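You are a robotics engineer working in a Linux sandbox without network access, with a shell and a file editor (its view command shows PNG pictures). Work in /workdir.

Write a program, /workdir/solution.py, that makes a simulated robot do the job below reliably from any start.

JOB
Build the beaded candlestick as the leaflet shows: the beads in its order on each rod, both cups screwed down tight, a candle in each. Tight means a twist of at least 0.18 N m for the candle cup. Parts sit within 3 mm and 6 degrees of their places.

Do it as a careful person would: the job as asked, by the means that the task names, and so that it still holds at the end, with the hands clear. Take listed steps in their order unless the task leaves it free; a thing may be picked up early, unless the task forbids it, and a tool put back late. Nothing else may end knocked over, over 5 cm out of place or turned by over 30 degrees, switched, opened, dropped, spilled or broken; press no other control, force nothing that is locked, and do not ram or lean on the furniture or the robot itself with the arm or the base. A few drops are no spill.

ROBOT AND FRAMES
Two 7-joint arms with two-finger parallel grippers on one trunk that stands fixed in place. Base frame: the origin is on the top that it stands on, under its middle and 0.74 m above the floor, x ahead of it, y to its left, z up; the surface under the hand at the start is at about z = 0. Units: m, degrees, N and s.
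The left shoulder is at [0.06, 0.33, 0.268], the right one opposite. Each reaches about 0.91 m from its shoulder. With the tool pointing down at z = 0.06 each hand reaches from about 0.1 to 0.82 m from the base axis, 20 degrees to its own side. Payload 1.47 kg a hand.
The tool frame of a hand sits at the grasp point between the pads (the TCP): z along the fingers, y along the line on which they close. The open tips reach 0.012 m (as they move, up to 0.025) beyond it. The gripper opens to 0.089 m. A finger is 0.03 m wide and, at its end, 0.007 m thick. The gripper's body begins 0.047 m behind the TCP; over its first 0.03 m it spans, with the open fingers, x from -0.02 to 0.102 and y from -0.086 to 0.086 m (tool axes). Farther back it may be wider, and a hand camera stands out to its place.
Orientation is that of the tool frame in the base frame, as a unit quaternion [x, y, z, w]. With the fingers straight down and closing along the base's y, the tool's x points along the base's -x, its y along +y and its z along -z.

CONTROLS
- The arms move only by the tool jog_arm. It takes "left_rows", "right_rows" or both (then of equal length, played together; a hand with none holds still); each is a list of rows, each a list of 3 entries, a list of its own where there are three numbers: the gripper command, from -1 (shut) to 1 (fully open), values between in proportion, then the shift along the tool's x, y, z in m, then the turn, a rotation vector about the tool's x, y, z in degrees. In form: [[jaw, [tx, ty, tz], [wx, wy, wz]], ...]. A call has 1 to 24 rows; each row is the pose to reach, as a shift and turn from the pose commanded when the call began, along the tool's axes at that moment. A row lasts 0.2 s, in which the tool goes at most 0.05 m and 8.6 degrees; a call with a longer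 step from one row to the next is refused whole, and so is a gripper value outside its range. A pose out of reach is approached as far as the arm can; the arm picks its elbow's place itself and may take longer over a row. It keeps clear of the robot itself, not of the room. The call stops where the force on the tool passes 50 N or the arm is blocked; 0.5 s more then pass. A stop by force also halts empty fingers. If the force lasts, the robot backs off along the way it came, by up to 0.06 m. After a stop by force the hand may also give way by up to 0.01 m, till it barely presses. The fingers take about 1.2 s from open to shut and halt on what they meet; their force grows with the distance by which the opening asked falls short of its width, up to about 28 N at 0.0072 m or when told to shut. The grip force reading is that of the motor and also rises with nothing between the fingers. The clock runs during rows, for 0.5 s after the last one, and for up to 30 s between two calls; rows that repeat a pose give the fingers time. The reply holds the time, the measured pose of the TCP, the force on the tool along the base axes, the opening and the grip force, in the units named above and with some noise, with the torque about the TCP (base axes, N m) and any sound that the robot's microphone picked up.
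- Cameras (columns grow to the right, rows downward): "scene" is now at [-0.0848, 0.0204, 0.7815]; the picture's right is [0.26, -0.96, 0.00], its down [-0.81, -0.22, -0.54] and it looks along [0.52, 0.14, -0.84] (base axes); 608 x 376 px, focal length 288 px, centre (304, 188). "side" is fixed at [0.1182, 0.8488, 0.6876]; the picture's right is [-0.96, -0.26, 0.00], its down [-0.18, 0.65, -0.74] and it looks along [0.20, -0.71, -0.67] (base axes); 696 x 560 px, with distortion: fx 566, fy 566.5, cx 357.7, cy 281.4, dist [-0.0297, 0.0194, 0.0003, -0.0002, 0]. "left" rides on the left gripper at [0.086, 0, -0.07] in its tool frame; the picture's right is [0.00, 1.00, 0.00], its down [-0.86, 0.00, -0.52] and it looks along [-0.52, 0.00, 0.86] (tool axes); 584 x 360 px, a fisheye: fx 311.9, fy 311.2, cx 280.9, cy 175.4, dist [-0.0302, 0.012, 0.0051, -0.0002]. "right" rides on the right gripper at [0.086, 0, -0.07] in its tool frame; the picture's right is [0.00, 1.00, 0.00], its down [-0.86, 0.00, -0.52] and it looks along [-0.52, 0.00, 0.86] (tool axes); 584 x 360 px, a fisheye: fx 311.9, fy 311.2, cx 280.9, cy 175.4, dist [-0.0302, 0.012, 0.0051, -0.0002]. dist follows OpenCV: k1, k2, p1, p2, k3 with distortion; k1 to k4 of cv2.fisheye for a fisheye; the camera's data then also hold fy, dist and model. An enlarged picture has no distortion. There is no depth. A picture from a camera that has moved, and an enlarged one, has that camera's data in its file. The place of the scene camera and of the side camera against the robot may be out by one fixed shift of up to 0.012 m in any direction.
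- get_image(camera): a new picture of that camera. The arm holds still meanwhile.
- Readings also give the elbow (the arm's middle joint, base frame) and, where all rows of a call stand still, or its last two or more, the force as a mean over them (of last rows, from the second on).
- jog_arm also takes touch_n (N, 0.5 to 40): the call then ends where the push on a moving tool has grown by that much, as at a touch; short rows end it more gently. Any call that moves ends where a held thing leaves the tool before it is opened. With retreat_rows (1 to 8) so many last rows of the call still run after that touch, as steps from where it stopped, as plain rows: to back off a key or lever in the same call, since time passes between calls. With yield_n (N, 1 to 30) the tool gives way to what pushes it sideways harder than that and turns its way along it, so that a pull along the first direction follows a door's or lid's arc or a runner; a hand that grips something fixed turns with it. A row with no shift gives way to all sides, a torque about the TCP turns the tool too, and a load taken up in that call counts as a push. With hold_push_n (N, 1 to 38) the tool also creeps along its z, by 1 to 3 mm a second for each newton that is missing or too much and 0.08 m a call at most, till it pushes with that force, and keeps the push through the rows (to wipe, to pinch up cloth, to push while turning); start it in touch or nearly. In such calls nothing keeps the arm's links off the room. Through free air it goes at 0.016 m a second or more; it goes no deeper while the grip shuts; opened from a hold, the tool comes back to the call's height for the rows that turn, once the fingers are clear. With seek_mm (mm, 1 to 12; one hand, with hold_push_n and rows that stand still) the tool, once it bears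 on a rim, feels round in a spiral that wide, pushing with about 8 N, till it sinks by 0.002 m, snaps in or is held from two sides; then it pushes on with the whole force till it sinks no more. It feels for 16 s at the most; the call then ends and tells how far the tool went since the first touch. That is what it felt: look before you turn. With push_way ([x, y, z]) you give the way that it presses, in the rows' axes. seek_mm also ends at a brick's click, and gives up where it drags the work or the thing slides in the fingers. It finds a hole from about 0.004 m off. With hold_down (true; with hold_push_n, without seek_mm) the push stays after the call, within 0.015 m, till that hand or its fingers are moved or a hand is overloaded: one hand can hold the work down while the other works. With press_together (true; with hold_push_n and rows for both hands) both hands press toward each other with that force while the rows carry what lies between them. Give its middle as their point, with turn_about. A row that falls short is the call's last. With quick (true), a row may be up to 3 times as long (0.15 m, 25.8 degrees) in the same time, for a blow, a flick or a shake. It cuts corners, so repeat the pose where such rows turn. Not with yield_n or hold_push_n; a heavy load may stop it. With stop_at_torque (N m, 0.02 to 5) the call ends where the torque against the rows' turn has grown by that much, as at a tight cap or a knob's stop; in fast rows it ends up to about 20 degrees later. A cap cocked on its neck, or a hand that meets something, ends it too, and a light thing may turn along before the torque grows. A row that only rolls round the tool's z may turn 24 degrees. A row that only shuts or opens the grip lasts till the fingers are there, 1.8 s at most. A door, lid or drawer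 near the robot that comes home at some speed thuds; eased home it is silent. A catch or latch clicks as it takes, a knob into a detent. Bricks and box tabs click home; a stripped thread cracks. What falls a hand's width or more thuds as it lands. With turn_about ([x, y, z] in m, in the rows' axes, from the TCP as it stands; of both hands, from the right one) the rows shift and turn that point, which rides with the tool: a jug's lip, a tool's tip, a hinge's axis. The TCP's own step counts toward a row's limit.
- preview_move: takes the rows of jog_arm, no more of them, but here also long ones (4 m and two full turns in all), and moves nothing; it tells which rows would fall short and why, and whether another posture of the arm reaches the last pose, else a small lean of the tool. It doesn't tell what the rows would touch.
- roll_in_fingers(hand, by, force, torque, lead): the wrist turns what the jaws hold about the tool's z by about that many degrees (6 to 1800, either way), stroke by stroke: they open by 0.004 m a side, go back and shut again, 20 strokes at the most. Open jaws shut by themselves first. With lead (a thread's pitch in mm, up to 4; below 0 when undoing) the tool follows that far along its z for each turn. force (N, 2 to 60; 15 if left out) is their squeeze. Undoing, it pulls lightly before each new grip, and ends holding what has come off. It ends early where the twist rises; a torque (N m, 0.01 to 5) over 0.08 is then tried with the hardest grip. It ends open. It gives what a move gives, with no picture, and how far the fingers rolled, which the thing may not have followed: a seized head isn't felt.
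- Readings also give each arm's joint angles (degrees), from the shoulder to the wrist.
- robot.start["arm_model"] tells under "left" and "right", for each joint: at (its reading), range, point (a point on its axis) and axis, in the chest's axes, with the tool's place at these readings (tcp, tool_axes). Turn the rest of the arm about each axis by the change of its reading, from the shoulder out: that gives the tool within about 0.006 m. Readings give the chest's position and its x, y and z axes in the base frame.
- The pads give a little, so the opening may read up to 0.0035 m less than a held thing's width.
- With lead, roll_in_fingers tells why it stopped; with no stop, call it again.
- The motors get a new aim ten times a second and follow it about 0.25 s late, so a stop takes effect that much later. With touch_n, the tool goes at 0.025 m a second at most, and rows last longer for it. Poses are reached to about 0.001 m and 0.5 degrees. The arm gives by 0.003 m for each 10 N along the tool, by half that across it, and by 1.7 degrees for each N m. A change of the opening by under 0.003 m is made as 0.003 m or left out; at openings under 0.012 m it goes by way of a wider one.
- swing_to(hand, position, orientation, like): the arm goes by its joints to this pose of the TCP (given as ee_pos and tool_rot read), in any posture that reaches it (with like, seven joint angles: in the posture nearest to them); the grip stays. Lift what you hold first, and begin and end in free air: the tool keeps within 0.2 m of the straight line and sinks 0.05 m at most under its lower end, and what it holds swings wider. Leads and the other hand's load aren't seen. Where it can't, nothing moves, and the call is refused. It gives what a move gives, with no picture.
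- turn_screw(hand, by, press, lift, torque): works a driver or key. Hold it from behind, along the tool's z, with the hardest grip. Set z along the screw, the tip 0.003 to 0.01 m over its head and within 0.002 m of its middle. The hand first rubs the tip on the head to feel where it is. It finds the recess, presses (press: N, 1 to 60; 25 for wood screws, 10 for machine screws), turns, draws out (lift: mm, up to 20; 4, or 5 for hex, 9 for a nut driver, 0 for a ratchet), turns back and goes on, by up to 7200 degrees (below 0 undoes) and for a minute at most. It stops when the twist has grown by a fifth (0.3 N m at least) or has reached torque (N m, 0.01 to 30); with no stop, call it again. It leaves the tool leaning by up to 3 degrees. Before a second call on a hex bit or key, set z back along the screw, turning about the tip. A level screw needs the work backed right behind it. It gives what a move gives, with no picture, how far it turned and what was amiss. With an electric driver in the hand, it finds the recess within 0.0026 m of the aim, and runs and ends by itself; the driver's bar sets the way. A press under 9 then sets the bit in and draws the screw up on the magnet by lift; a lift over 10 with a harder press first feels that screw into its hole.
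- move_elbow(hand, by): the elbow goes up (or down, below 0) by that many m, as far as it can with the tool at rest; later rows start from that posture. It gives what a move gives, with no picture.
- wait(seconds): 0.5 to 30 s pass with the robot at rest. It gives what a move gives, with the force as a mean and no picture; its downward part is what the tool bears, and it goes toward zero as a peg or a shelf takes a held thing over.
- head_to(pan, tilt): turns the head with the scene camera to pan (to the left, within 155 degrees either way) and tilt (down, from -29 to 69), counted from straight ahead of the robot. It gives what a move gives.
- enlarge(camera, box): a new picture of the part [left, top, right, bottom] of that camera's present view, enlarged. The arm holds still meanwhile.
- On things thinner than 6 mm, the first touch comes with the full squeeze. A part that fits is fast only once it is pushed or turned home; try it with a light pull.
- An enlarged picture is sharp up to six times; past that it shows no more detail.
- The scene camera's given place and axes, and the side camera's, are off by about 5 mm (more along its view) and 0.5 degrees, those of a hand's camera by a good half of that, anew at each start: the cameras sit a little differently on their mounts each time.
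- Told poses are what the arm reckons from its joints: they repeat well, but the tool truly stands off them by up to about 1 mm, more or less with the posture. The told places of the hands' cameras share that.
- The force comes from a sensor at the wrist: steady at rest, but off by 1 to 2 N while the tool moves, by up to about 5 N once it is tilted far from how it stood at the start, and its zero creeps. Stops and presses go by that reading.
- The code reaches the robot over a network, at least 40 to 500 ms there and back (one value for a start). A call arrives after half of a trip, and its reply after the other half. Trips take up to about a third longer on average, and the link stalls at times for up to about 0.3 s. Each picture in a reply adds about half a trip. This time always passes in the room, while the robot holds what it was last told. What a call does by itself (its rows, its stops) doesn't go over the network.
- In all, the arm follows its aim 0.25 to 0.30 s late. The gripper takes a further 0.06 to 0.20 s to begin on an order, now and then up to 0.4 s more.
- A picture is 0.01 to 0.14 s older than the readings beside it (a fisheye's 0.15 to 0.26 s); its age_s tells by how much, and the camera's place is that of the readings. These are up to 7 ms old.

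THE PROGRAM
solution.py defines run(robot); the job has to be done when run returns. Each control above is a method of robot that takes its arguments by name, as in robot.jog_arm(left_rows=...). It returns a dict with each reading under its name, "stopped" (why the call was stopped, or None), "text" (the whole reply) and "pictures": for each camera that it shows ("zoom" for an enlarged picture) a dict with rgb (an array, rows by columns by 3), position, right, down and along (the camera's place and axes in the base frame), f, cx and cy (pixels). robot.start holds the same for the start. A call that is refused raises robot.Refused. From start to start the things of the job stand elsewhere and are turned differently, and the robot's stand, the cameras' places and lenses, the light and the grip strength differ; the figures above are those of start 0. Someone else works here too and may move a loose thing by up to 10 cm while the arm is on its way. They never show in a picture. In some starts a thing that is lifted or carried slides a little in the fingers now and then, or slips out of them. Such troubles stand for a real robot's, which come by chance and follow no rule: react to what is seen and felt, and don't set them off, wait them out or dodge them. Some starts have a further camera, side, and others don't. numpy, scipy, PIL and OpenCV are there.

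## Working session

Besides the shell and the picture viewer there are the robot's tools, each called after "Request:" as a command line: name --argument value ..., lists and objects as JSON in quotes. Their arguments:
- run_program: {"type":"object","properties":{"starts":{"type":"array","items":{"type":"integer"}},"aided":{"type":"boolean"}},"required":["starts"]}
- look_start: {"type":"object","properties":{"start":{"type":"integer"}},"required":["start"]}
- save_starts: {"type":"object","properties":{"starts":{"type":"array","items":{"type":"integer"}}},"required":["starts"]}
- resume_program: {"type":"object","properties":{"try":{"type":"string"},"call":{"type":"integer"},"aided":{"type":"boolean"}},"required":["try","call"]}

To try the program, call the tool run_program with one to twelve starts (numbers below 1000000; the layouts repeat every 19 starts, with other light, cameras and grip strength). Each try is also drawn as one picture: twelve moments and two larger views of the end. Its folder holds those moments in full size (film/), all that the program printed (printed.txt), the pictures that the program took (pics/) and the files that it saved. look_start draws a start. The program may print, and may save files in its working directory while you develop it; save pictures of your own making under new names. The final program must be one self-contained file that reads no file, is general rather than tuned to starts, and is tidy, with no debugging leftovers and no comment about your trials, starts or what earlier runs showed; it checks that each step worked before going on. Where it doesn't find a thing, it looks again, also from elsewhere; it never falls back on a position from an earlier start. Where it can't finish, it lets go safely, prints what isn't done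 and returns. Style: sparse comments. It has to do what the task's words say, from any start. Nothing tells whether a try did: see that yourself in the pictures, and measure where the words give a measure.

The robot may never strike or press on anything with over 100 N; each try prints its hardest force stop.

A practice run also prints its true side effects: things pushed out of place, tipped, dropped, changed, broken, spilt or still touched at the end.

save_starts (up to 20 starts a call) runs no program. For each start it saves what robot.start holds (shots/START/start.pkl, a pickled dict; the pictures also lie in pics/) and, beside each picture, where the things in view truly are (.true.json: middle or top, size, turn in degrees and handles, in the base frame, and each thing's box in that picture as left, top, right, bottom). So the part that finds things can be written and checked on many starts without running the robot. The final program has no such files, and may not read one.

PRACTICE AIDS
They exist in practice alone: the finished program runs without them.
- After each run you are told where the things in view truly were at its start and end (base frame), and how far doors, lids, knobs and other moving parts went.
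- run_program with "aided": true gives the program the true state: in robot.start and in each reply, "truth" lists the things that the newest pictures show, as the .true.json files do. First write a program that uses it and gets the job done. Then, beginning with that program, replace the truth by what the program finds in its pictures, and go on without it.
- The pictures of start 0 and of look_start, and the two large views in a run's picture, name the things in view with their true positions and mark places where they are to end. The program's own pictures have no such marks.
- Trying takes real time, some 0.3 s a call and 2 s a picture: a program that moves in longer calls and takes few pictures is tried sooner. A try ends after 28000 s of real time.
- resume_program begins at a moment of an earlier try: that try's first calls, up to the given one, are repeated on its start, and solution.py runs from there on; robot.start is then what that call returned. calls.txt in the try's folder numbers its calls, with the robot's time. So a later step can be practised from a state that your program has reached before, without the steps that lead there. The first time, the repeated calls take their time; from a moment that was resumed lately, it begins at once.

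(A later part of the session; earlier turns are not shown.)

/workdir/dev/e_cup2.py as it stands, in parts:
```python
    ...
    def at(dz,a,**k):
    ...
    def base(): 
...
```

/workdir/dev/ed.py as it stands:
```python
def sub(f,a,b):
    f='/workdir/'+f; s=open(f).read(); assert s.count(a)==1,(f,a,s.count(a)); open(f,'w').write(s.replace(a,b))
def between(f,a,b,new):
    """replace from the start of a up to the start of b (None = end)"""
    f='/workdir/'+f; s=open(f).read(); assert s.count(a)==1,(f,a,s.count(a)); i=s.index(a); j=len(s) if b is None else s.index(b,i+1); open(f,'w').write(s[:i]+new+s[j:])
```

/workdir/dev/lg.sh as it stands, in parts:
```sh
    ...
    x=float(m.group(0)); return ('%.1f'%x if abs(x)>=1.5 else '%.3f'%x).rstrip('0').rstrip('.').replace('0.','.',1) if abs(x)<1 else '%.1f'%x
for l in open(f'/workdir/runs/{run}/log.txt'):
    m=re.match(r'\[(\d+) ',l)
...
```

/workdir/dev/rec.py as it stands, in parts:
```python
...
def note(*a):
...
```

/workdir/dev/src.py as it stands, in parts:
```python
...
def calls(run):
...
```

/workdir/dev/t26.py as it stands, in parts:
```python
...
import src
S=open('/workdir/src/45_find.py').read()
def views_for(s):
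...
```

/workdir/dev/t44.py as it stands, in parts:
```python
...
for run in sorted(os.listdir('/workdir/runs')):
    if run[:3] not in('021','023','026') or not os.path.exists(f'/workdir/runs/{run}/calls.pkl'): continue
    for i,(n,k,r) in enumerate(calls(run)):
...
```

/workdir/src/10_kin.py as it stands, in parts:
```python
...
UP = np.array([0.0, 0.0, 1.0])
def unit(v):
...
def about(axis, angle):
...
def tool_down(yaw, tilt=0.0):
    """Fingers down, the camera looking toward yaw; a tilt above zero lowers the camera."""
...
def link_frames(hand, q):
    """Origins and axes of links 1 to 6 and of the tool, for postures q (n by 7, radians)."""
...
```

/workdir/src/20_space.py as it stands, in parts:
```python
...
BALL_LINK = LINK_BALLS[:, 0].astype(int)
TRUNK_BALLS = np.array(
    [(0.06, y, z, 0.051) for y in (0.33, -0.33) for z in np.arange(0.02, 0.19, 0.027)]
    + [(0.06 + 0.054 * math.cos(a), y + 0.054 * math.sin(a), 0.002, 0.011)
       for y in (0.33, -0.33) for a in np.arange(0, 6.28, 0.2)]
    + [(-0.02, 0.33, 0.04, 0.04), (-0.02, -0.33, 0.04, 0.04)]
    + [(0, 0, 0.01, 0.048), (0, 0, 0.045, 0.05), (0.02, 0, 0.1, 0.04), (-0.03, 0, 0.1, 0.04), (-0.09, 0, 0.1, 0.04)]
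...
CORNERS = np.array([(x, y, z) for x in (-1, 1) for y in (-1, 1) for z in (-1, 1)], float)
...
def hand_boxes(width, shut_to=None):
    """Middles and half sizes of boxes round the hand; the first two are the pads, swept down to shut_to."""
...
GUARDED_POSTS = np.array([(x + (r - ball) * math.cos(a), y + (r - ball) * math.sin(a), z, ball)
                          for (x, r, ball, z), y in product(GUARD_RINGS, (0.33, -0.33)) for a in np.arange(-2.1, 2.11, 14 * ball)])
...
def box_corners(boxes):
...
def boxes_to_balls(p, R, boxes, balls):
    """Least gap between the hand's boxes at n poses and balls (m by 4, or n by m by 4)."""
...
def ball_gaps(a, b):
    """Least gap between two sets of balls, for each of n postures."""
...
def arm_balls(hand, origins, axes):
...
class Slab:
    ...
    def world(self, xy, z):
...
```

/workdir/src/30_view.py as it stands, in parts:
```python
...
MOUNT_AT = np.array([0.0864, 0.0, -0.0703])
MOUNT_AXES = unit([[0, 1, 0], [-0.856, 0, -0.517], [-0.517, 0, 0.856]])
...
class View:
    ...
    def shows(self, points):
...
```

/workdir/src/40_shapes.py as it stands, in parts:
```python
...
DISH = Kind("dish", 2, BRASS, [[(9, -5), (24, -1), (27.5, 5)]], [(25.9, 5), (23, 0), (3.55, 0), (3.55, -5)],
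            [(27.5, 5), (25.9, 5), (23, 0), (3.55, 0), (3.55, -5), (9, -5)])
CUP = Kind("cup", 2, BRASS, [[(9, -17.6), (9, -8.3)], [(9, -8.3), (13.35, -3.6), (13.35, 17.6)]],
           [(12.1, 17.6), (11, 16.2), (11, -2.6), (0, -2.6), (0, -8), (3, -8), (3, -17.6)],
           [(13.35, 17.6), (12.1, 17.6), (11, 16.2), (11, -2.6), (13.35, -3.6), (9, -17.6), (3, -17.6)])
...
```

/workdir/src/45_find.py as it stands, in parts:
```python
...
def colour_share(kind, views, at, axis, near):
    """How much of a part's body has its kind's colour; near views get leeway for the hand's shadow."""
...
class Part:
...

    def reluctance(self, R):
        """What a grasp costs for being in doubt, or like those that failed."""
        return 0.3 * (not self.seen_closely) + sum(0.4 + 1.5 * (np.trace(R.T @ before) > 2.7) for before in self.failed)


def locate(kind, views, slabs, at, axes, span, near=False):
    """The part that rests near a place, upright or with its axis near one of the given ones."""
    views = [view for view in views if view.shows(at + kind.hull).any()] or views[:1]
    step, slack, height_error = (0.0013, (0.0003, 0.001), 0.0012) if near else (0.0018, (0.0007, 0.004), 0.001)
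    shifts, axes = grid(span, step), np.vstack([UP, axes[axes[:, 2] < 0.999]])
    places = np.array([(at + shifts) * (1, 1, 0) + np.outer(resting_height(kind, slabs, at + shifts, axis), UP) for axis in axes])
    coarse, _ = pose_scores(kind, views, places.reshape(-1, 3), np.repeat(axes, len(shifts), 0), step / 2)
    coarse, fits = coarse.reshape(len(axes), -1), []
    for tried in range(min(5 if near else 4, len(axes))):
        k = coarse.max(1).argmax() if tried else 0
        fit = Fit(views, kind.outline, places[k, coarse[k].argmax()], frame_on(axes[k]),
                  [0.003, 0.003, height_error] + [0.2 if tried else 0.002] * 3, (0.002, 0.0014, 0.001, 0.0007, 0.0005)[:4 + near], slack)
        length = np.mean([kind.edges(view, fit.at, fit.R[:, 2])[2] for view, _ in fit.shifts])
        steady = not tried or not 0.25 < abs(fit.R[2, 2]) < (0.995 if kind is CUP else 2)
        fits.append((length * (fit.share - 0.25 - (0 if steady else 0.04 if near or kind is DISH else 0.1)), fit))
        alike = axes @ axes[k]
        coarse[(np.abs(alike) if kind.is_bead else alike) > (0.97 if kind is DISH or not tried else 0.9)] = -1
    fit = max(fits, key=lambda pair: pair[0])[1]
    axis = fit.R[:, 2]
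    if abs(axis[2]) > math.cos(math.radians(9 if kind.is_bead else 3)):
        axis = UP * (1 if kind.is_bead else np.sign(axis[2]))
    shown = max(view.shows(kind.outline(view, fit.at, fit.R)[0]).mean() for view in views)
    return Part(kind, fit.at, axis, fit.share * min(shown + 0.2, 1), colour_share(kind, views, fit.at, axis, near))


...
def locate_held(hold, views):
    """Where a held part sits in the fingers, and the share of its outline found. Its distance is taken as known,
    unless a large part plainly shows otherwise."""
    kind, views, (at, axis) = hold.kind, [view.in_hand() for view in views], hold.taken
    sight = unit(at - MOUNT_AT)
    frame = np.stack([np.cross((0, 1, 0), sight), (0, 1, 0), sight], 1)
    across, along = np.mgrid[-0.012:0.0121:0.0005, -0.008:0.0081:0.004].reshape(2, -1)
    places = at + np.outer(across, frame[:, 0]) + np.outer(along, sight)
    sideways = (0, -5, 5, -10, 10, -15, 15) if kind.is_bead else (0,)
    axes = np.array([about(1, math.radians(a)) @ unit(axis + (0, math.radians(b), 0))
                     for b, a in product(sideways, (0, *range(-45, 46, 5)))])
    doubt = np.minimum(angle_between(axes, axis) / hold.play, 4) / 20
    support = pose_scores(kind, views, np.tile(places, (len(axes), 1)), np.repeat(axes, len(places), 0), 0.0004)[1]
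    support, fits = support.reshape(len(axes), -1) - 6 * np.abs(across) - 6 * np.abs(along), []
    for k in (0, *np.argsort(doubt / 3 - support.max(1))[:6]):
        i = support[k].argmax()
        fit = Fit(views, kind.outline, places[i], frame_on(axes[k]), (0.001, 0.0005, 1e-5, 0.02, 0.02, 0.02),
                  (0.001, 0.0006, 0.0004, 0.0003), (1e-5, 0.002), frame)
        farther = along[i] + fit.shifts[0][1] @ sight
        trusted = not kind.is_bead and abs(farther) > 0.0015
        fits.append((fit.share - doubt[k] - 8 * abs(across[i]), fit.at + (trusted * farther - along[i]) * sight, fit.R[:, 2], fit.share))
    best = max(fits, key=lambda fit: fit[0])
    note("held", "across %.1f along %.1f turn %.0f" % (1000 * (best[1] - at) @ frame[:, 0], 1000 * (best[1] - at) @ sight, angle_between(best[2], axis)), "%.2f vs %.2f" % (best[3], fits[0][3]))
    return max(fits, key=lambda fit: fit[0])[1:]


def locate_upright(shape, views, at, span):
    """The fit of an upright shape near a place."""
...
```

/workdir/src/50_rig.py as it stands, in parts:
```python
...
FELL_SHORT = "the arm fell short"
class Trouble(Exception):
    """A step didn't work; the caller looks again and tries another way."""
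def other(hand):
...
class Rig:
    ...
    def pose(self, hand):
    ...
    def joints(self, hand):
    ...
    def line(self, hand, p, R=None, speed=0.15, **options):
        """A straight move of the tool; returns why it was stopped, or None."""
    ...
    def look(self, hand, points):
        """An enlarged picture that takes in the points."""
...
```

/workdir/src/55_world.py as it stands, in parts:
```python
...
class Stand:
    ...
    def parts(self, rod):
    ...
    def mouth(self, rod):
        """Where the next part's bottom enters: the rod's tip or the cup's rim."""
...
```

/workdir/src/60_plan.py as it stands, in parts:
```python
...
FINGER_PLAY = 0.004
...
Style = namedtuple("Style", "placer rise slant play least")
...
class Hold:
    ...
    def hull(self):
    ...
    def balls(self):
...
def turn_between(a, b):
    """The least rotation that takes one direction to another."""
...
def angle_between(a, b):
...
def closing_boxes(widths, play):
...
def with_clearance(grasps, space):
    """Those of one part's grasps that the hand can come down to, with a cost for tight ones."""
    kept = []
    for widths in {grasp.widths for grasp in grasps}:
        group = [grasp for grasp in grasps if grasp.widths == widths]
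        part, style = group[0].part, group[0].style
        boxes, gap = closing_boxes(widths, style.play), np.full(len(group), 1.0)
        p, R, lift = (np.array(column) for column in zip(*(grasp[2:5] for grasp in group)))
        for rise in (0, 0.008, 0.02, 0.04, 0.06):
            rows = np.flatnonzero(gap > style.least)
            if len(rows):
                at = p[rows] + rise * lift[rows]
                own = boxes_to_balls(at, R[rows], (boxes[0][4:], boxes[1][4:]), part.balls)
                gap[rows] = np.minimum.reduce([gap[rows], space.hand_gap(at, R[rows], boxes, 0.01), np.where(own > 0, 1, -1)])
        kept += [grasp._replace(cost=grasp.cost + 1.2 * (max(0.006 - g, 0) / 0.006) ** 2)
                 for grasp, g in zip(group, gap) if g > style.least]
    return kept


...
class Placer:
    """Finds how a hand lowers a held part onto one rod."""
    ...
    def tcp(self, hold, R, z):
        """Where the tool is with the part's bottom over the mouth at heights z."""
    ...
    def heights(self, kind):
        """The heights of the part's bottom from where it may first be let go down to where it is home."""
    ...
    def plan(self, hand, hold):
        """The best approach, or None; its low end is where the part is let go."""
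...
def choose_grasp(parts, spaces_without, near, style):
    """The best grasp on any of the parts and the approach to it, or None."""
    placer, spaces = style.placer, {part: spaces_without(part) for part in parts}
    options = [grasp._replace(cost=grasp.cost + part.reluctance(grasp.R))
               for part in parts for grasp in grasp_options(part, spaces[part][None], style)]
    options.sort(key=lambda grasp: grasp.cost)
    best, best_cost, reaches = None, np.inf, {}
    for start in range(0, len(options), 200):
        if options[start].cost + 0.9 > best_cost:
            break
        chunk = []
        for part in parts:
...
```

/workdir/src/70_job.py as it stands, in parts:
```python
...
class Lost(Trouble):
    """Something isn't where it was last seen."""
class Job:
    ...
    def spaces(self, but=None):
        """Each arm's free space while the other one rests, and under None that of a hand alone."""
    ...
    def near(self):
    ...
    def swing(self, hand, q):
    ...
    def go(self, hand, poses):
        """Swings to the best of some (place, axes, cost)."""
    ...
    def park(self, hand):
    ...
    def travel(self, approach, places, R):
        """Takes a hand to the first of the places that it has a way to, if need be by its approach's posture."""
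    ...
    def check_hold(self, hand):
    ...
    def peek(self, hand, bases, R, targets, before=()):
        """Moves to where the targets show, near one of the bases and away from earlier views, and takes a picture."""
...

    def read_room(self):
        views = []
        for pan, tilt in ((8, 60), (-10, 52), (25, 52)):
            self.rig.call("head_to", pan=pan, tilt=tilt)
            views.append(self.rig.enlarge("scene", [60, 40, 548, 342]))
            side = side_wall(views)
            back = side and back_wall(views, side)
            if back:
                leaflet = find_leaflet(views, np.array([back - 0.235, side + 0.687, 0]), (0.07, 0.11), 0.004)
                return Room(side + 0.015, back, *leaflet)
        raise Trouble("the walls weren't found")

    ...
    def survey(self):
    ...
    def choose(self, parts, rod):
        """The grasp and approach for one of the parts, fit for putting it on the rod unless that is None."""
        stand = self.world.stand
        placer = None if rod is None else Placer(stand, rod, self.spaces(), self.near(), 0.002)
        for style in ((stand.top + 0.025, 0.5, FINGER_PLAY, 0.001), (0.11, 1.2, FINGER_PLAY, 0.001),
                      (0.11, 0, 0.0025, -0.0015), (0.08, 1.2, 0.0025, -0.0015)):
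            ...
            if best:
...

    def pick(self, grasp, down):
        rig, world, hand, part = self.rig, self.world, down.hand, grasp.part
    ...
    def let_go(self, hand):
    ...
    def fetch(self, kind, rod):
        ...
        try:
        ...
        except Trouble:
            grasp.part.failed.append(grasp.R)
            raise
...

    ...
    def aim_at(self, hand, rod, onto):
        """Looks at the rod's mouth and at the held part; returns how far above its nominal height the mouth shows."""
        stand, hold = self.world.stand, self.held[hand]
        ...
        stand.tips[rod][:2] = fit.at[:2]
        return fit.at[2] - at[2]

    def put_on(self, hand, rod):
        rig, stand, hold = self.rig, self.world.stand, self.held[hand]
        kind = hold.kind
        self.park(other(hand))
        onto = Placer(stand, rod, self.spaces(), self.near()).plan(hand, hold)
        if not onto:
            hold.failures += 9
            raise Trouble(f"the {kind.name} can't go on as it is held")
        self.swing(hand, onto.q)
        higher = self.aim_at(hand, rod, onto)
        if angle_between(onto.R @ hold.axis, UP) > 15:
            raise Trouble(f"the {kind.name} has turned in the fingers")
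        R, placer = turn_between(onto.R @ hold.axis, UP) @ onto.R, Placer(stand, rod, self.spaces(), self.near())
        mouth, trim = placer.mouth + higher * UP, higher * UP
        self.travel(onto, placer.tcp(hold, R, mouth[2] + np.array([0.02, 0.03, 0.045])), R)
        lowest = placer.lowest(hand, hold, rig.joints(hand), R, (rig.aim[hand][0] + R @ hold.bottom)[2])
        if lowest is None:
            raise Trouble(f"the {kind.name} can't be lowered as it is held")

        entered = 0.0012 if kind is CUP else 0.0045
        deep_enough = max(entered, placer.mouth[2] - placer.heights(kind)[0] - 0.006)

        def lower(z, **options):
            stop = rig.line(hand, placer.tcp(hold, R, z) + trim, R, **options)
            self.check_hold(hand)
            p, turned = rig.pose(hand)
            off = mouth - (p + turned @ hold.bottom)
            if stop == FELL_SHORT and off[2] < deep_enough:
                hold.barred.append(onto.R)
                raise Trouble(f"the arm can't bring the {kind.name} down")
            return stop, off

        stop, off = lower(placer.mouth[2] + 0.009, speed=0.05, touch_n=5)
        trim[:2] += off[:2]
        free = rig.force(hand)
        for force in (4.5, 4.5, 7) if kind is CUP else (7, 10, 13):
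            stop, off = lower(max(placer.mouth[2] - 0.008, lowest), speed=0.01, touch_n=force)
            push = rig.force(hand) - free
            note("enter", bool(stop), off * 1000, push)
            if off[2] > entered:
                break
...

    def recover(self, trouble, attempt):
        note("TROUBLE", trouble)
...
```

```bash
cd /workdir/dev && python3 - <<'E'
from ed import *
J='src/70_job.py'; P='src/60_plan.py'; S='src/20_space.py'; F='src/45_find.py'
between(F,'''        farther = along[i]''','''    best = max(fits''','''        farther = 0 if kind.is_bead else 0.65 * (along[i] + fit.shifts[0][1] @ sight)
        fits.append((fit.share - doubt[k] - 8 * abs(across[i]), fit.at + (farther - along[i]) * sight, fit.R[:, 2], fit.share))
''')
sub(F,'''and the share of its outline found. Its distance is taken as known,
    unless a large part plainly shows otherwise."""''','''and the share of its outline found. A bead is too small to show its distance."""''')
sub(J,'''returns how far above its nominal height the mouth shows."""''','''returns how far above its nominal height the mouth is likely to be."""''')
sub(J,'return fit.at[2] - at[2]','return 0.3 * (fit.at[2] - at[2])')
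between(J,'    def put_on(self, hand, rod):','    def recover(self','''    def put_on(self, hand, rod):
        rig, stand, hold = self.rig, self.world.stand, self.held[hand]
        kind = hold.kind
        self.park(other(hand))
        onto = Placer(stand, rod, self.spaces(), self.near()).plan(hand, hold)
        if not onto:
            hold.failures += 9
            raise Trouble(f"the {kind.name} can't go on as it is held")
        self.swing(hand, onto.q)
        higher = self.aim_at(hand, rod, onto)
        if angle_between(onto.R @ hold.axis, UP) > 15:
            raise Trouble(f"the {kind.name} has turned in the fingers")
        R, placer = turn_between(onto.R @ hold.axis, UP) @ onto.R, Placer(stand, rod, self.spaces(), self.near())
        self.travel(onto, placer.tcp(hold, R, placer.mouth[2] + np.array([0.02, 0.03, 0.045])), R)
        lowest = placer.lowest(hand, hold, rig.joints(hand), R, (rig.aim[hand][0] + R @ hold.bottom)[2])
        if lowest is None:
            hold.barred.append(onto.R)
            raise Trouble(f"the {kind.name} can't be lowered as it is held")
        self.thread(hand, placer, R, lowest, higher)
        stand.stacks[rod].append(kind)
        self.let_go(hand)
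        self.confirm(hand, rod)

    def thread(self, hand, placer, R, lowest, higher):
        """Feels the held part into the mouth below it and lowers it."""
        rig, hold = self.rig, self.held[hand]
        kind, top, trim = hold.kind, placer.mouth[2], higher * UP
        entered = 0.0018 if kind is CUP else 0.0045
        deep_enough = max(entered, top - placer.heights(kind)[0] - 0.006)

        def lower(z, **options):
            stop = rig.line(hand, placer.tcp(hold, R, z) + trim, R, **options)
            self.check_hold(hand)
            p, turned = rig.pose(hand)
            off = placer.mouth + higher * UP - (p + turned @ hold.bottom)
            if stop == FELL_SHORT and off[2] < deep_enough:
                hold.barred.append(R)
                raise Trouble(f"the arm can't bring the {kind.name} down")
            return stop, off

        trim[:2] += lower(top + 0.009, speed=0.05, touch_n=5)[1][:2]
        free = rig.force(hand)
        for force in (4.5, 4.5, 7) if kind is CUP else (7, 10, 13):
            stop, off = lower(max(top - 0.008, lowest), speed=0.01, touch_n=force)
            push, touch, sight = rig.force(hand) - free, rig.pose(hand)[0], unit(hold.at - MOUNT_AT)
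            note("enter", bool(stop), off * 1000, push)
            if off[2] > entered:
                break
            if off[2] < -0.001 and (R @ sight)[2] < -0.4:
                # An early touch shows that the part is farther along the camera's sight than was thought.
                farther = sight * off[2] / (R @ sight)[2]
                hold.at, hold.taken = hold.at + farther, (hold.taken[0] + farther, hold.taken[1])
            else:
                # Leaning on the mouth's chamfer tells which way its middle lies.
                lower(top - off[2] - 0.003, speed=0.01)
                note("lean", rig.force(hand) - free)
                trim[:2] += np.clip(0.0006 * (rig.force(hand) - free)[:2], -0.001, 0.001)
            if kind is CUP and self.thread_takes(hand, touch, free):
                break
            rig.line(hand, touch + 0.005 * UP, R)
            lower(top + 0.004, speed=0.05)
        else:
            raise Trouble(f"the {kind.name} didn't go on")
        if kind is CUP:
            return
        for _ in range(3):
            if np.linalg.norm(push[:2]) > 1.2:
                trim[:2] += 0.0007 * unit(push[:2])
            stop, off = lower(lowest, touch_n=6)
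            push = rig.force(hand) - free
            note("lower", bool(stop), off * 1000, push, "fall %.3f" % (top + higher - off[2] - placer.seat))
            if not stop or top - off[2] < lowest + 0.005:
                break
        if off[2] < deep_enough:
            raise Trouble(f"the {kind.name} stuck near the mouth")

    def thread_takes(self, hand, touch, free):
        """Turns the held cup a little under a push; a light pull then tells whether it is on the thread."""
        rig, R, turn = self.rig, self.rig.aim[hand][1], about(2, -0.07)
        turned = touch + (R - turn @ R) @ self.held[hand].at
        rig.line(hand, touch - 0.003 * UP, speed=0.01)
        for rise in (-0.003, 0.0025):
            rig.line(hand, turned + rise * UP, turn @ R, speed=0.01)
        pull = free[2] - rig.force(hand)[2]
        note("pull", pull)
        rig.line(hand, turned)
        return pull > 2

    def confirm(self, hand, rod):
        """Sees that the newest part sits on its rod; in doubt, looks from other sides and for the base."""
        stand, (p, R), views = self.world.stand, self.rig.aim[hand], []
        for attempt in range(8):
            if attempt == 5:
                self.survey()
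            part = stand.parts(rod)[-1]
            targets = part.at + part.kind.hull[::5]
            with suppress(Trouble):
                if attempt < 2:
                    views.append(self.peek(hand, p + np.outer((0, 0.03), UP), R, targets, views))
                else:
                    views = [self.side_view(hand, part.at, 120 * attempt)]
                if sits_at(part, views):
                    return
        raise Lost(f"the {stand.stacks[rod].pop().name} didn't stay on")

''')
sub(J,'''    def read_room(self):''','''    def side_view(self, hand, at, yaw):
        """A picture of a place from above the rods, looking roughly toward a yaw."""
        self.park(other(hand))
        drop, poses = self.world.stand.top + 0.12 - at[2], []
        for turn, tilt in product(range(-60, 60, 20), (10, 0)):
            R = tool_down(yaw + turn, tilt)
            sight = R @ MOUNT_AXES[2]
            poses.append((at + sight * drop / sight[2] - R @ MOUNT_AT, R, 0.01 * abs(turn)))
        self.go(hand, poses)
        return self.rig.look(hand, at + 0.045 * CORNERS)

    def read_room(self):''')
open('/workdir/'+F,'a').write('''

def sits_at(part, views):
    """Whether an upright part shows near its place. Brass mirrors too much to be told by its colour."""
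    fit = locate_upright(part.kind, views, part.at, 0.007)
    colour = 1 if part.kind in (DISH, CUP) else colour_share(part.kind, views, fit.at, UP, True)
    note("confirm", (fit.at - part.at) * 1000, "%.2f %.2f" % (fit.share, colour))
    return fit.share > 0.28 and fit.share * colour > 0.15
''')
E
./lg.sh 028_start24 60 85 ;  ./lg.sh 028_start24 410 760
```

```text
67 survey tips [array([.292, .064, .172]), array([.197, .096, .136])] 20 weak [('round', [0.16, -.086, .021], 0.4), ('spacer', [.331, .002, .006], 0.34)]
67 grasp spacer left at [.142 .404 .009] [.994 -.058 -.093] cost 2.51 z [-.578 .034 -.816] True
74 seen spacer [.137 .404 .009] [-.757 .163 .633] d [-5.3 -.29 -.366] edges 0.63 colour 0.94
74 TROUBLE the spacer lies otherwise than it seemed
75 grasp spacer left at [.232 -.147 .018] [-.209 .278 .938] cost 2.78 z [-.057 .352 -.934] True
82 seen spacer [.232 -.146 .014] [0. 0. 1.] d [.073 .625 -3.6] edges 0.71 colour 0.88
82 TROUBLE the spacer lies otherwise than it seemed
83 grasp spacer right at [.232 -.147 .015] [0. 0. 1.] cost 2.33 z [-.455 -.455 -.766] True
412 enter False [-.238 .276 7.9] [0.2 0.2 -0.1]
413 lower False [-.038 -.024 41.6] [0.3 -0.5 -0.3] fall .001
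417 confirm [.133 .831 1.1] 0.63 0.77
417 grasp dish left at [.187 .469 .014] [0. 0. 1.] cost 1.21 z [-.15 -.087 -.985] True
424 seen dish [.187 .469 .013] [0. 0. 1.] d [.241 -.072 -.734] edges 0.77 colour 0.95
426 down [-.127 -.731 .776] [1.1 0.2 0.5] hold [-.009 0. .019] [.174 0. -.985]
427 grip .055 [0.8 0.4 0.8]
432 held across -0.2 along -0.0 turn 0 0.59 vs 0.59
432 aim hold [-9.3 .041 19.7] [.174 -.005 -.985] 0.59 mouth [.197 .099 .136] [-.343 -.176 .132] 0.49
434 held across -0.1 along -0.0 turn 0 0.55 vs 0.55
434 aim hold [-9.3 .031 19.7] [.172 -.004 -.985] 0.55 mouth [.197 .098 .136] [-.328 -.274 -.542] 0.50
437 enter False [-.671 .255 8.1] [-0.1 -0.7 0.]
438 lower False [-.803 .415 10.8] [0.1 -0.5 0.] fall .001
442 confirm [.568 .193 -.911] 0.69 0.91
442 grasp spacer left at [.191 .303 .046] [0. 0. 1.] cost 0.20 z [-.766 0. -.643] False
448 seen candle [.192 .302 .045] [0. 0. 1.] d [.152 -.378 -.958] edges 0.78 colour 0.82
450 down [0.14 .266 .321] [0.8 0.7 0.3] hold [-.014 0. .021] [.766 0. -.643]
451 grip .021 [1. 0.6 0.4]
462 TROUBLE a candle was moved to get at it
505 survey tips [array([.292, .064 , .172]), array([.198 , .098, .136])] 6 weak [('dish', [.156, -.227, .014], 0.38)]
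511 shift [.305 .281 .009] None [0.1 0.7 0.1]
512 TROUBLE a board was moved to get at a part
552 survey tips [array([.291, .065 , .172]), array([.197, .098, .136])] 6 weak [('cup', [.317, -.087, .023], 0.4)]
552 grasp spacer left at [.142 .279 .006] [0. 0. 1.] cost 2.60 z [-.663 .383 -.643] True
560 seen spacer [.142 .279 .005] [0. 0. 1.] d [-.028 .42 -.868] edges 0.77 colour 0.81
562 down [5.1 -2.5 10.9] [1.1 1.3 0.3] hold [-.012 0. .021] [.766 0. -.643]
562 TROUBLE the fingers didn't get round the spacer
605 survey tips [array([.292, .064, .172]), array([.198, .096, .136])] 6 weak [('dish', [.156, -.226, .014], 0.39)]
605 grasp spacer left at [.141 .279 .006] [0. 0. 1.] cost 4.50 z [-.663 .383 -.643] True
613 seen spacer [.142 .279 .005] [0. 0. 1.] d [.166 .423 -.662] edges 0.77 colour 0.86
615 down [5.6 -2.7 13.1] [1.3 1.6 0.7] hold [-.012 0. .021] [.766 0. -.643]
615 TROUBLE the fingers didn't get round the spacer
617 grasp spacer left at [.141 .279 .006] [0. 0. 1.] cost 6.10 z [-.542 .542 -.643] True
624 seen spacer [.143 .279 .007] [0. 0. 1.] d [1.1 .375 .78] edges 0.70 colour 0.88
626 down [4.0 -3.5 10.4] [1.3 1.2 0.6] hold [-.012 0. .021] [.766 0. -.643]
626 TROUBLE the fingers didn't get round the spacer
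628 grasp spacer left at [.141 .279 .006] [0. 0. 1.] cost 8.00 z [-.542 .542 -.643] True
634 seen spacer [.142 .279 .005] [0. 0. 1.] d [.23 .625 -.692] edges 0.77 colour 0.88
636 down [4.3 -4.0 12.8] [1.2 1.2 0.2] hold [-.012 0. .021] [.766 0. -.643]
636 TROUBLE the fingers didn't get round the spacer
678 survey tips [array([.292, .064, .172]), array([.197, .097, .136])] 6 weak [('dish', [.156, -.227, .014], 0.34)]
683 shift [.327 .285 .009] None [0.2 1.1 -0.4]
684 TROUBLE a board was moved to get at a part
727 survey tips [array([.292, .063, .172]), array([.198 , .097, .136])] 6 weak [('dish', [.156, -.227, .014], 0.4), ('cup', [.317, -.088, .023], 0.37)]
727 grasp spacer left at [.142 .279 .006] [0. 0. 1.] cost 2.60 z [-.663 .383 -.643] True
734 seen spacer [.142 .279 .005] [0. 0. 1.] d [-.152 .451 -.703] edges 0.79 colour 0.86
736 down [5.3 -3.3 12.2] [1.1 1.7 -0.2] hold [-.012 0. .021] [.766 0. -.643]
736 TROUBLE the fingers didn't get round the spacer
738 grasp spacer left at [.142 .279 .006] [0. 0. 1.] cost 4.20 z [-.542 .542 -.643] True
744 seen spacer [.142 .279 .005] [0. 0. 1.] d [-.173 .719 -.548] edges 0.76 colour 0.87
746 down [4.4 -4.3 13.1] [1.1 1.3 -0.2] hold [-.012 0. .021] [.766 0. -.643]
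746 TROUBLE the fingers didn't get round the spacer
```

```bash
cd /workdir/dev && cat t30.py t31.py; cat > t49.py <<'E'
from wj import *
C=calls('028_start24')
for i in (562,615,626,636,736,746,800,811,822,882,892,903):
    n,k,r=C[i]; h='left'; p=np.array(r[h+'_ee_pos']); R=Rotation.from_quat(r[h+'_tool_rot']).as_matrix(); w=r[h+'_gripper_width']
    B=hand_boxes(w); g=[boxes_to_balls(p[None],R,(B[0][j:j+1],B[1][j:j+1]),GUARDED_POSTS)[0] for j in range(len(B[0]))]
    q=np.radians(r[h+'_joint angles']); o,a=link_frames(h,q); balls=arm_balls(h,o,a)
    own=boxes_to_balls(o[6],a[6],B,balls[:,BALL_LINK<=3])[0]; fold=ball_gaps(balls[:, BALL_LINK >= 4], balls[:, BALL_LINK <= 1])[0]; far=ball_gaps(balls[:,BALL_LINK>=3],TRUNK_BALLS)[0]
    print(i,p,w,'guard %.1f box %d'%(1000*min(g),np.argmin(g)),'own %.0f fold %.0f far %.0f'%(own*1e3,fold*1e3,far*1e3),np.degrees(q).round(),r['stopped'])
print(C[562][2]['text'][:600])
E
python3 t49.py
```

```text
from src import *
import sys
run=sys.argv[1]; C=calls(run)
for i in map(int,sys.argv[2:]):
    n,k,r=C[i]
    print(i,n,{a:(b if 'rows' not in a else (len(b),np.round(b[-1][1],4))) for a,b in k.items()})
    print(r.get('text','')[:1200]); print()
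from wj import *
import sys,re
for run in sys.argv[1:]:
    C=calls(run); seen=set()
    for i,(n,k,r) in enumerate(C):
        t=r.get('text','')
        m=re.search(r'(left|right) hand out of reach.*body.*',t)
        if not m: continue
        h=m.group(1); q=np.radians(r[h+'_joint angles']); 
        o,a=link_frames(h,q); p,R=o[6],a[6]; key=tuple(np.round(p[0]/0.003))
        if key in seen: continue
        seen.add(key)
        gs=[boxes_to_balls(p,R,hand_boxes(w),GUARDED_POSTS)[0]*1e3 for w in (0.089,0.06,r[h+'_gripper_width'],0)]
        print(run,i,h,p[0].round(3),'z',R[0][:,2].round(2),'y',R[0][:,1].round(2),np.round(gs),re.sub(r'.*short by','',m.group(0))[:10])
562 [0.1543 0.2722 0.0392] 0.0273 guard -0.5 box 0 own 45 fold 119 far 174 [ 119.  -53. -100.  155.  -41.   87. -138.] None
615 [0.1548 0.2719 0.0416] 0.0267 guard -2.0 box 0 own 44 fold 119 far 174 [ 118.  -53.  -99.  155.  -40.   88. -138.] None
626 [0.1527 0.2693 0.0399] 0.0267 guard -0.9 box 1 own 43 fold 119 far 173 [ 129.  -50.  -99.  155.  -41.   88. -143.] None
636 [0.1522 0.269  0.0413] 0.0267 guard -2.0 box 1 own 42 fold 121 far 172 [ 127.  -58.  -99.  154.  -45.   94. -138.] None
736 [0.1546 0.2714 0.0407] 0.0264 guard -1.1 box 0 own 45 fold 119 far 174 [ 118.  -53.  -99.  155.  -40.   87. -138.] None
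746 [0.1523 0.2689 0.0417] 0.0264 guard -2.3 box 1 own 42 fold 119 far 172 [ 128.  -52.  -99.  155.  -42.   89. -142.] None
800 [0.1555 0.2718 0.0402] 0.0264 guard -0.4 box 0 own 45 fold 120 far 174 [ 118.  -54. -100.  155.  -41.   88. -138.] None
811 [0.154  0.2714 0.0409] 0.0264 guard -1.7 box 0 own 44 fold 119 far 174 [ 118.  -53.  -99.  155.  -40.   87. -138.] None
822 [0.1543 0.2704 0.0422] 0.0264 guard -2.2 box 0 own 44 fold 119 far 174 [ 118.  -53.  -99.  155.  -40.   88. -138.] None
882 [0.1545 0.2714 0.041 ] 0.0264 guard -1.4 box 0 own 44 fold 119 far 174 [ 118.  -53.  -99.  155.  -40.   87. -138.] None
892 [0.1523 0.2694 0.0415] 0.0264 guard -2.3 box 1 own 42 fold 118 far 172 [ 128.  -50.  -99.  155.  -41.   88. -143.] None
903 [0.1525 0.2691 0.0413] 0.0264 guard -2.0 box 1 own 43 fold 121 far 173 [ 127.  -58.  -99.  154.  -45.   94. -138.] None
t: 1484.3
left_ee_pos: [0.1543, 0.2722, 0.0392]
left_tool_rot: [0.235, 0.875, 0.11, -0.408]
left_contact_force: [1.1, 1.3, 0.3]
left_wrist_torque: [-0.13, 0.09, 0.18]
left_gripper_width: 0.0273
left_finger_force: 0.0
left_joint angles: [118.5, -53.2, -99.8, 154.7, -40.6, 87.3, -138.0]
left_elbow: [0.2202, 0.5161, 0.4358]
left hand out of reach, approached as far as the arm can: row 2 (row 2: the arm would meet the robot's body; short by 0.013 m and 0.0 degrees)
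right_ee_pos: [0.1999, -0.4202, 0.4199]
right_tool_rot: [0.502, 0.865, 0.001, 0.002]
right_contact_force: [0.0, 0.1, -0.2]
right_wrist
```

```bash
cd /workdir/dev && cat > t49.py <<'E'
from wj import *
C=calls('028_start24')
for i,d in ((562,(5.1,-2.5,10.9)),(626,(4,-3.5,10.4))):
    n,k,r=C[i]; h='left'; p=np.array(r[h+'_ee_pos']); R=Rotation.from_quat(r[h+'_tool_rot']).as_matrix(); w=r[h+'_gripper_width']
    p0=np.array(C[i-1][2][h+'_ee_pos']); t=p-np.array(d)/1000; u=(p0-t)/(p0-t)[2]; print(t,u,R.round(2).tolist())
    for B in hand_boxes(w),closing_boxes((0.0189,0.0189),0.004):
        print((1000*boxes_to_balls(t+np.outer(np.arange(0,0.04,0.002),u),np.broadcast_to(R,(20,3,3)),B,GUARDED_POSTS)).round(1))
    pad=t+box_corners(hand_boxes(w))[:16]@R.T; print(np.column_stack([np.hypot(pad[:,0]-.075,pad[:,1]-.33),pad[:,2]]).round(3).tolist())
E
python3 t49.py; cat e_self3.py
```

```text
[0.1492 0.2747 0.0283] [ 0.4339 -0.2446  1.    ] [[-0.56, 0.5, -0.66], [0.32, 0.87, 0.38], [0.77, 0.0, -0.64]]
[ 4.3  3.4  2.5  1.6  0.7 -0.2 -1.1 -2.  -1.5  0.3  2.3  4.2  4.4  4.8  5.4  6.3  7.3  8.5  9.9 11.3]
[ 4.2  3.3  2.4  1.5  0.6 -0.3 -1.1 -2.  -1.8  0.   2.1  3.8  4.   4.4  5.   5.9  6.9  8.1  9.4 10.9]
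[[0.115, 0.027], [0.083, 0.0], [0.116, 0.027], [0.084, 0.0], [0.095, 0.052], [0.063, 0.025], [0.095, 0.052], [0.063, 0.025], [0.119, 0.027], [0.089, 0.0], [0.118, 0.027], [0.087, 0.0], [0.1, 0.052], [0.07, 0.025], [0.098, 0.052], [0.067, 0.025]]
[0.1487 0.2728 0.0295] [ 0.3554 -0.3394  1.    ] [[-0.45, 0.71, -0.54], [0.46, 0.71, 0.54], [0.77, -0.0, -0.64]]
[ 3.7  2.8  1.9  1.   0.1 -0.8 -1.7 -2.1 -0.6  1.4  3.4  4.1  4.4  5.   5.7  6.7  7.8  9.  10.4 11.3]
[ 3.7  2.8  1.9  1.   0.1 -0.8 -1.7 -2.2 -0.8  1.2  3.2  3.8  4.1  4.6  5.4  6.3  7.4  8.7 10.1 11. ]
[[0.119, 0.028], [0.087, 0.001], [0.12, 0.028], [0.09, 0.001], [0.099, 0.053], [0.068, 0.026], [0.101, 0.053], [0.071, 0.026], [0.116, 0.028], [0.084, 0.001], [0.116, 0.028], [0.084, 0.001], [0.096, 0.053], [0.064, 0.026], [0.095, 0.053], [0.063, 0.026]]
def _run(robot):
    job=Job(robot); rig=job.rig; job.world=World(job.read_room()); job.park('right'); job.park('left'); out=[]; rng=np.random.default_rng(1)
    hand,col='left',(0.06,0.33)
    def probe(tag,az,R,z,side):
        u=np.array([math.cos(math.radians(az)),math.sin(math.radians(az)),0]); v=np.cross(UP,u)
        p,R0=rig.aim[hand]; turn=Rotation.from_matrix(R0.T@R).as_rotvec(degrees=True).tolist()
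        a=np.r_[col,z]+0.16*u+side*v; b=a-0.13*u
        rows=[[rig.jaw(hand),((x-p)@R0).tolist(),turn] for x in (a,b)]
        try: r=rig.call('preview_move',**{hand+'_rows':rows})
        except Trouble as t: note(t); return
        out.append((tag,rig.width(hand),az,z,side,a,b,R,r['text']))
    for roll in (0,180):
        R=tool_down(180,40)@about(2,math.radians(roll)); job.go(hand,[(np.r_[col,0.27]+(0.22,0,0),R,0)])
        rig.grip(hand,0)
        for tilt in (25,45,65):
            for z in np.arange(-0.02,0.09,0.004): probe(('z',roll,tilt),0,tool_down(180,tilt)@about(2,math.radians(roll)),z,0)
        for side in np.arange(-0.07,0.071,0.005): probe(('side',roll,45),0,tool_down(180,45)@about(2,math.radians(roll)),0.04,side)
        rig.grip(hand,0.032)
        for _ in range(250):
            az=rng.uniform(-45,45); R=tool_down(az+180+rng.normal(0,20),rng.uniform(18,65))@about(2,math.radians(roll+rng.normal(0,15)))
            probe(('r',roll,0),az,R,rng.uniform(0.005,0.05),rng.uniform(-.03,.03))
        pickle.dump(out,open('probe.pkl','wb'))
```

```bash
cd /workdir/dev && python3 - <<'E'
from ed import *
J='src/70_job.py'; P='src/60_plan.py'; S='src/20_space.py'; F='src/45_find.py'
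sub(J,'''            hold.barred.append(onto.R)
            raise Trouble(f"the {kind.name} can't be lowered''','''            raise Trouble(f"the {kind.name} can't be lowered''')
sub(P,'for rise in (0, 0.008, 0.02, 0.04, 0.06):','for rise in (0, 0.012, 0.006, 0.019, 0.028, 0.04, 0.06):')
between(F,'    def reluctance(self, R):','\n\ndef locate(','''    def reluctance(self, grasp):
        """What a grasp costs for being in doubt, or like those that failed."""
        return 0.3 * (not self.seen_closely) + sum(
            0.4 + (np.trace(grasp.R.T @ R) > 2.7) * (1 + (unit(grasp.lift) @ unit(lift) > 0.97)) for R, lift in self.failed)
''')
sub(P,'part.reluctance(grasp.R)','part.reluctance(grasp)')
sub(J,'grasp.part.failed.append(grasp.R)','grasp.part.failed.append((grasp.R, grasp.lift))')
between(J,'''        for style in ((stand.top + 0.025''','''    def pick(''','''        styles, found = [(stand.top + 0.025, 0.5, FINGER_PLAY, 0.001), (0.11, 1.2, FINGER_PLAY, 0.001),
                         (0.11, 0, 0.0025, -0.0015), (0.08, 1.2, 0.0025, -0.0015)], []
        for style in styles:
            found += filter(None, [choose_grasp(parts, self.spaces, self.near(), Style(placer, *style))])
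            if found and not found[-1][0].part.failed:
                break
        return min(found, key=lambda best: best[0].cost, default=None)

''')
E
./lg.sh 028_start25 670 752; sed -i "s/if run\[:3\] not in('021','023','026')/if run[:3] not in sys.argv[1:]/" t44.py; python3 t44.py 028; python3 t30.py 028_start26 5 | head -3
```

```text
671 enter False [-.638 -.218 7.4] [2.3 0.8 0.8]
672 lower False [-.727 -.372 19.5] [0.6 0.3 0.3] fall 0
676 confirm [-.542 .457 -2.0] 0.82 0.90
676 grasp candle left at [.394 .082 .011] [.009 1 .021] cost 2.35 z [.259 .018 -.966] True
684 seen candle [.393 .083 .01] [.008 1 .017] d [-1.2 1.2 -1.1] edges 0.85 colour 0.95
686 down [.275 -.208 .106] [0. -1. 0.3] hold [-.018 0. .02] [1. -0. -0.]
687 grip .021 [-0.4 -0.3 -0.3]
693 held across -0.3 along 0.0 turn 0 0.74 vs 0.74
693 aim hold [-18.4 -.004 19.3] [1. .001 .001] 0.74 mouth [.252 .203 .183] [1.8 2.6 .066] 0.29
695 held across -0.2 along 0.0 turn 0 0.74 vs 0.74
695 aim hold [-18.3 -.057 19.4] [1. .001 -.001] 0.74 mouth [.251 .201 .183] [0. 0. 0.] 0.00
695 TROUBLE the rod isn't where it was
736 survey tips [array([.252, .204, .172]), array([.184, .13, .136])] 0 weak []
740 held across -0.5 along 0.0 turn 0 0.65 vs 0.65
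740 aim hold [-18.5 .035 19.2] [1. -.002 .001] 0.65 mouth [.251 .204 .182] [-.45 .395 -.05] 0.35
742 held across -0.4 along 0.0 turn 0 0.68 vs 0.68
742 aim hold [-18.4 -.032 19.3] [1. 0 .005] 0.68 mouth [.251 .204 .182] [-.471 .208 -.913] 0.58
745 enter False [-.234 .165 8.4] [-0.3 0.2 0.2]
746 lower False [-.234 .465 19.2] [-0.2 0.1 0.2] fall 0
750 confirm [.077 .843 -.572] 0.55 0.75
752 END t 2055.0
2035 [0.0027 0.0105 0.0213]
028_start24 86 left [ -41.  -66.   22.  110.  -11.  125. -127.] [ -6. -53.  20. 108. -18. 133. -96.] [-0.11  0.15  0.43] [-0.14  0.29  0.48]
028_start24 640 left [ 43. -51. -52. 129. -54.  90.  96.] [ 39. -47. -51. 130. -51.  86.  94.] [-0.06  0.5   0.48] [-0.06  0.48  0.49]
028_start24 866 right [-31. -63.  61. 154. -53. 112. -99.] [ 49. -24.  -3. 146. -53. 160. -60.] [-0.13 -0.16  0.42] [ 0.02 -0.38  0.56]
028_start24 871 left [ -44.  -56.  -31.  102.  -27.  109. -130.] [ -52.  -52.  -31.  102.  -22.  106. -136.] [-0.12  0.2   0.47] [-0.09  0.19  0.48]
028_start25 326 right [ -41.  -61.   62.  135.   55.  145. -112.] [ -37.  -56.   61.  136.   55.  140. -108.] [-0.09 -0.14  0.43] [-0.09 -0.16  0.45]
028_start26 9 right [ -39.  -60.   53.  115.  -47.  151. -123.] [ -33.  -53.   54.  114.  -46.  157. -115.] [-0.1  -0.15  0.44] [-0.1  -0.18  0.47]
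028_start26 66 left [ 44. -66.  18. 147.  76.  62. -88.] [ 71. -61.   8. 149.  59.  40. -79.] [-0.13  0.49  0.43] [-0.02  0.55  0.46]
028_start26 410 left [  32.  -61.  -64.   96.    5.   90. -145.] [  25.  -45.  -72.   94.   20.   94. -158.] [-0.12  0.5   0.43] [-0.1   0.46  0.49]
028_start26 539 left [ 38. -57. -47. 109.   6. 122.  10.] [ 31. -51. -46. 109.   8. 123.   2.] [-0.09  0.5   0.46] [-0.09  0.47  0.48]
028_start26 540 left [ 30. -61. -72. 110.  40. 130. 100.] [ 23. -36. -81. 106.  45. 146.  79.] [-0.13  0.5   0.42] [-0.07  0.44  0.51]
028_start26 551 left [  45.  -66.  -32.  102.  -24.  102. -106.] [  34.  -60.  -34.  102.  -16.   98. -114.] [-0.1   0.52  0.43] [-0.12  0.49  0.45]
028_start26 615 right [ -31.  -58.   30.  110.   39.  107. -170.] [ -25.  -55.   30.  111.   36.  104. -167.] [-0.12 -0.19  0.46] [-0.12 -0.22  0.47]
028_start32 245 right [ -23.  -56.   50.  120.  -26.   90. -164.] [  -1.  -38.   45.  118.  -41.  103. -148.] [-0.13 -0.21  0.46] [-0.09 -0.29  0.52]
028_start32 794 left [142. -62. -22. 156. -28. 111.  12.] [136. -60. -18. 156. -27. 109.   8.] [0.26 0.46 0.45] [0.24 0.48 0.46]
028_start33 963 right [ -39.  -65.   39.  146.   26.   80. -106.] [ -35.  -62.   37.  147.   22.   78. -102.] [-0.11 -0.15  0.43] [-0.12 -0.17  0.44]
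-68 22 4
-65 11 1
-62 25 5
-59 42 4
-56 92 0
-53 167 1
5 swing_to {'hand': 'right', 'position': [0.06341527678862968, -0.25244492532925333, 0.5441420919700529], 'like': [-38.742430356633974, -59.55894090705934, 53.47628263625104, 115.3495348767541, -46.98559481675919, 151.34420932022766, -123.22523567138444], 'orientation': [0.6590386548529641, 0.40411573876127005, -0.628862410817724, 0.08300957387885316]}
```

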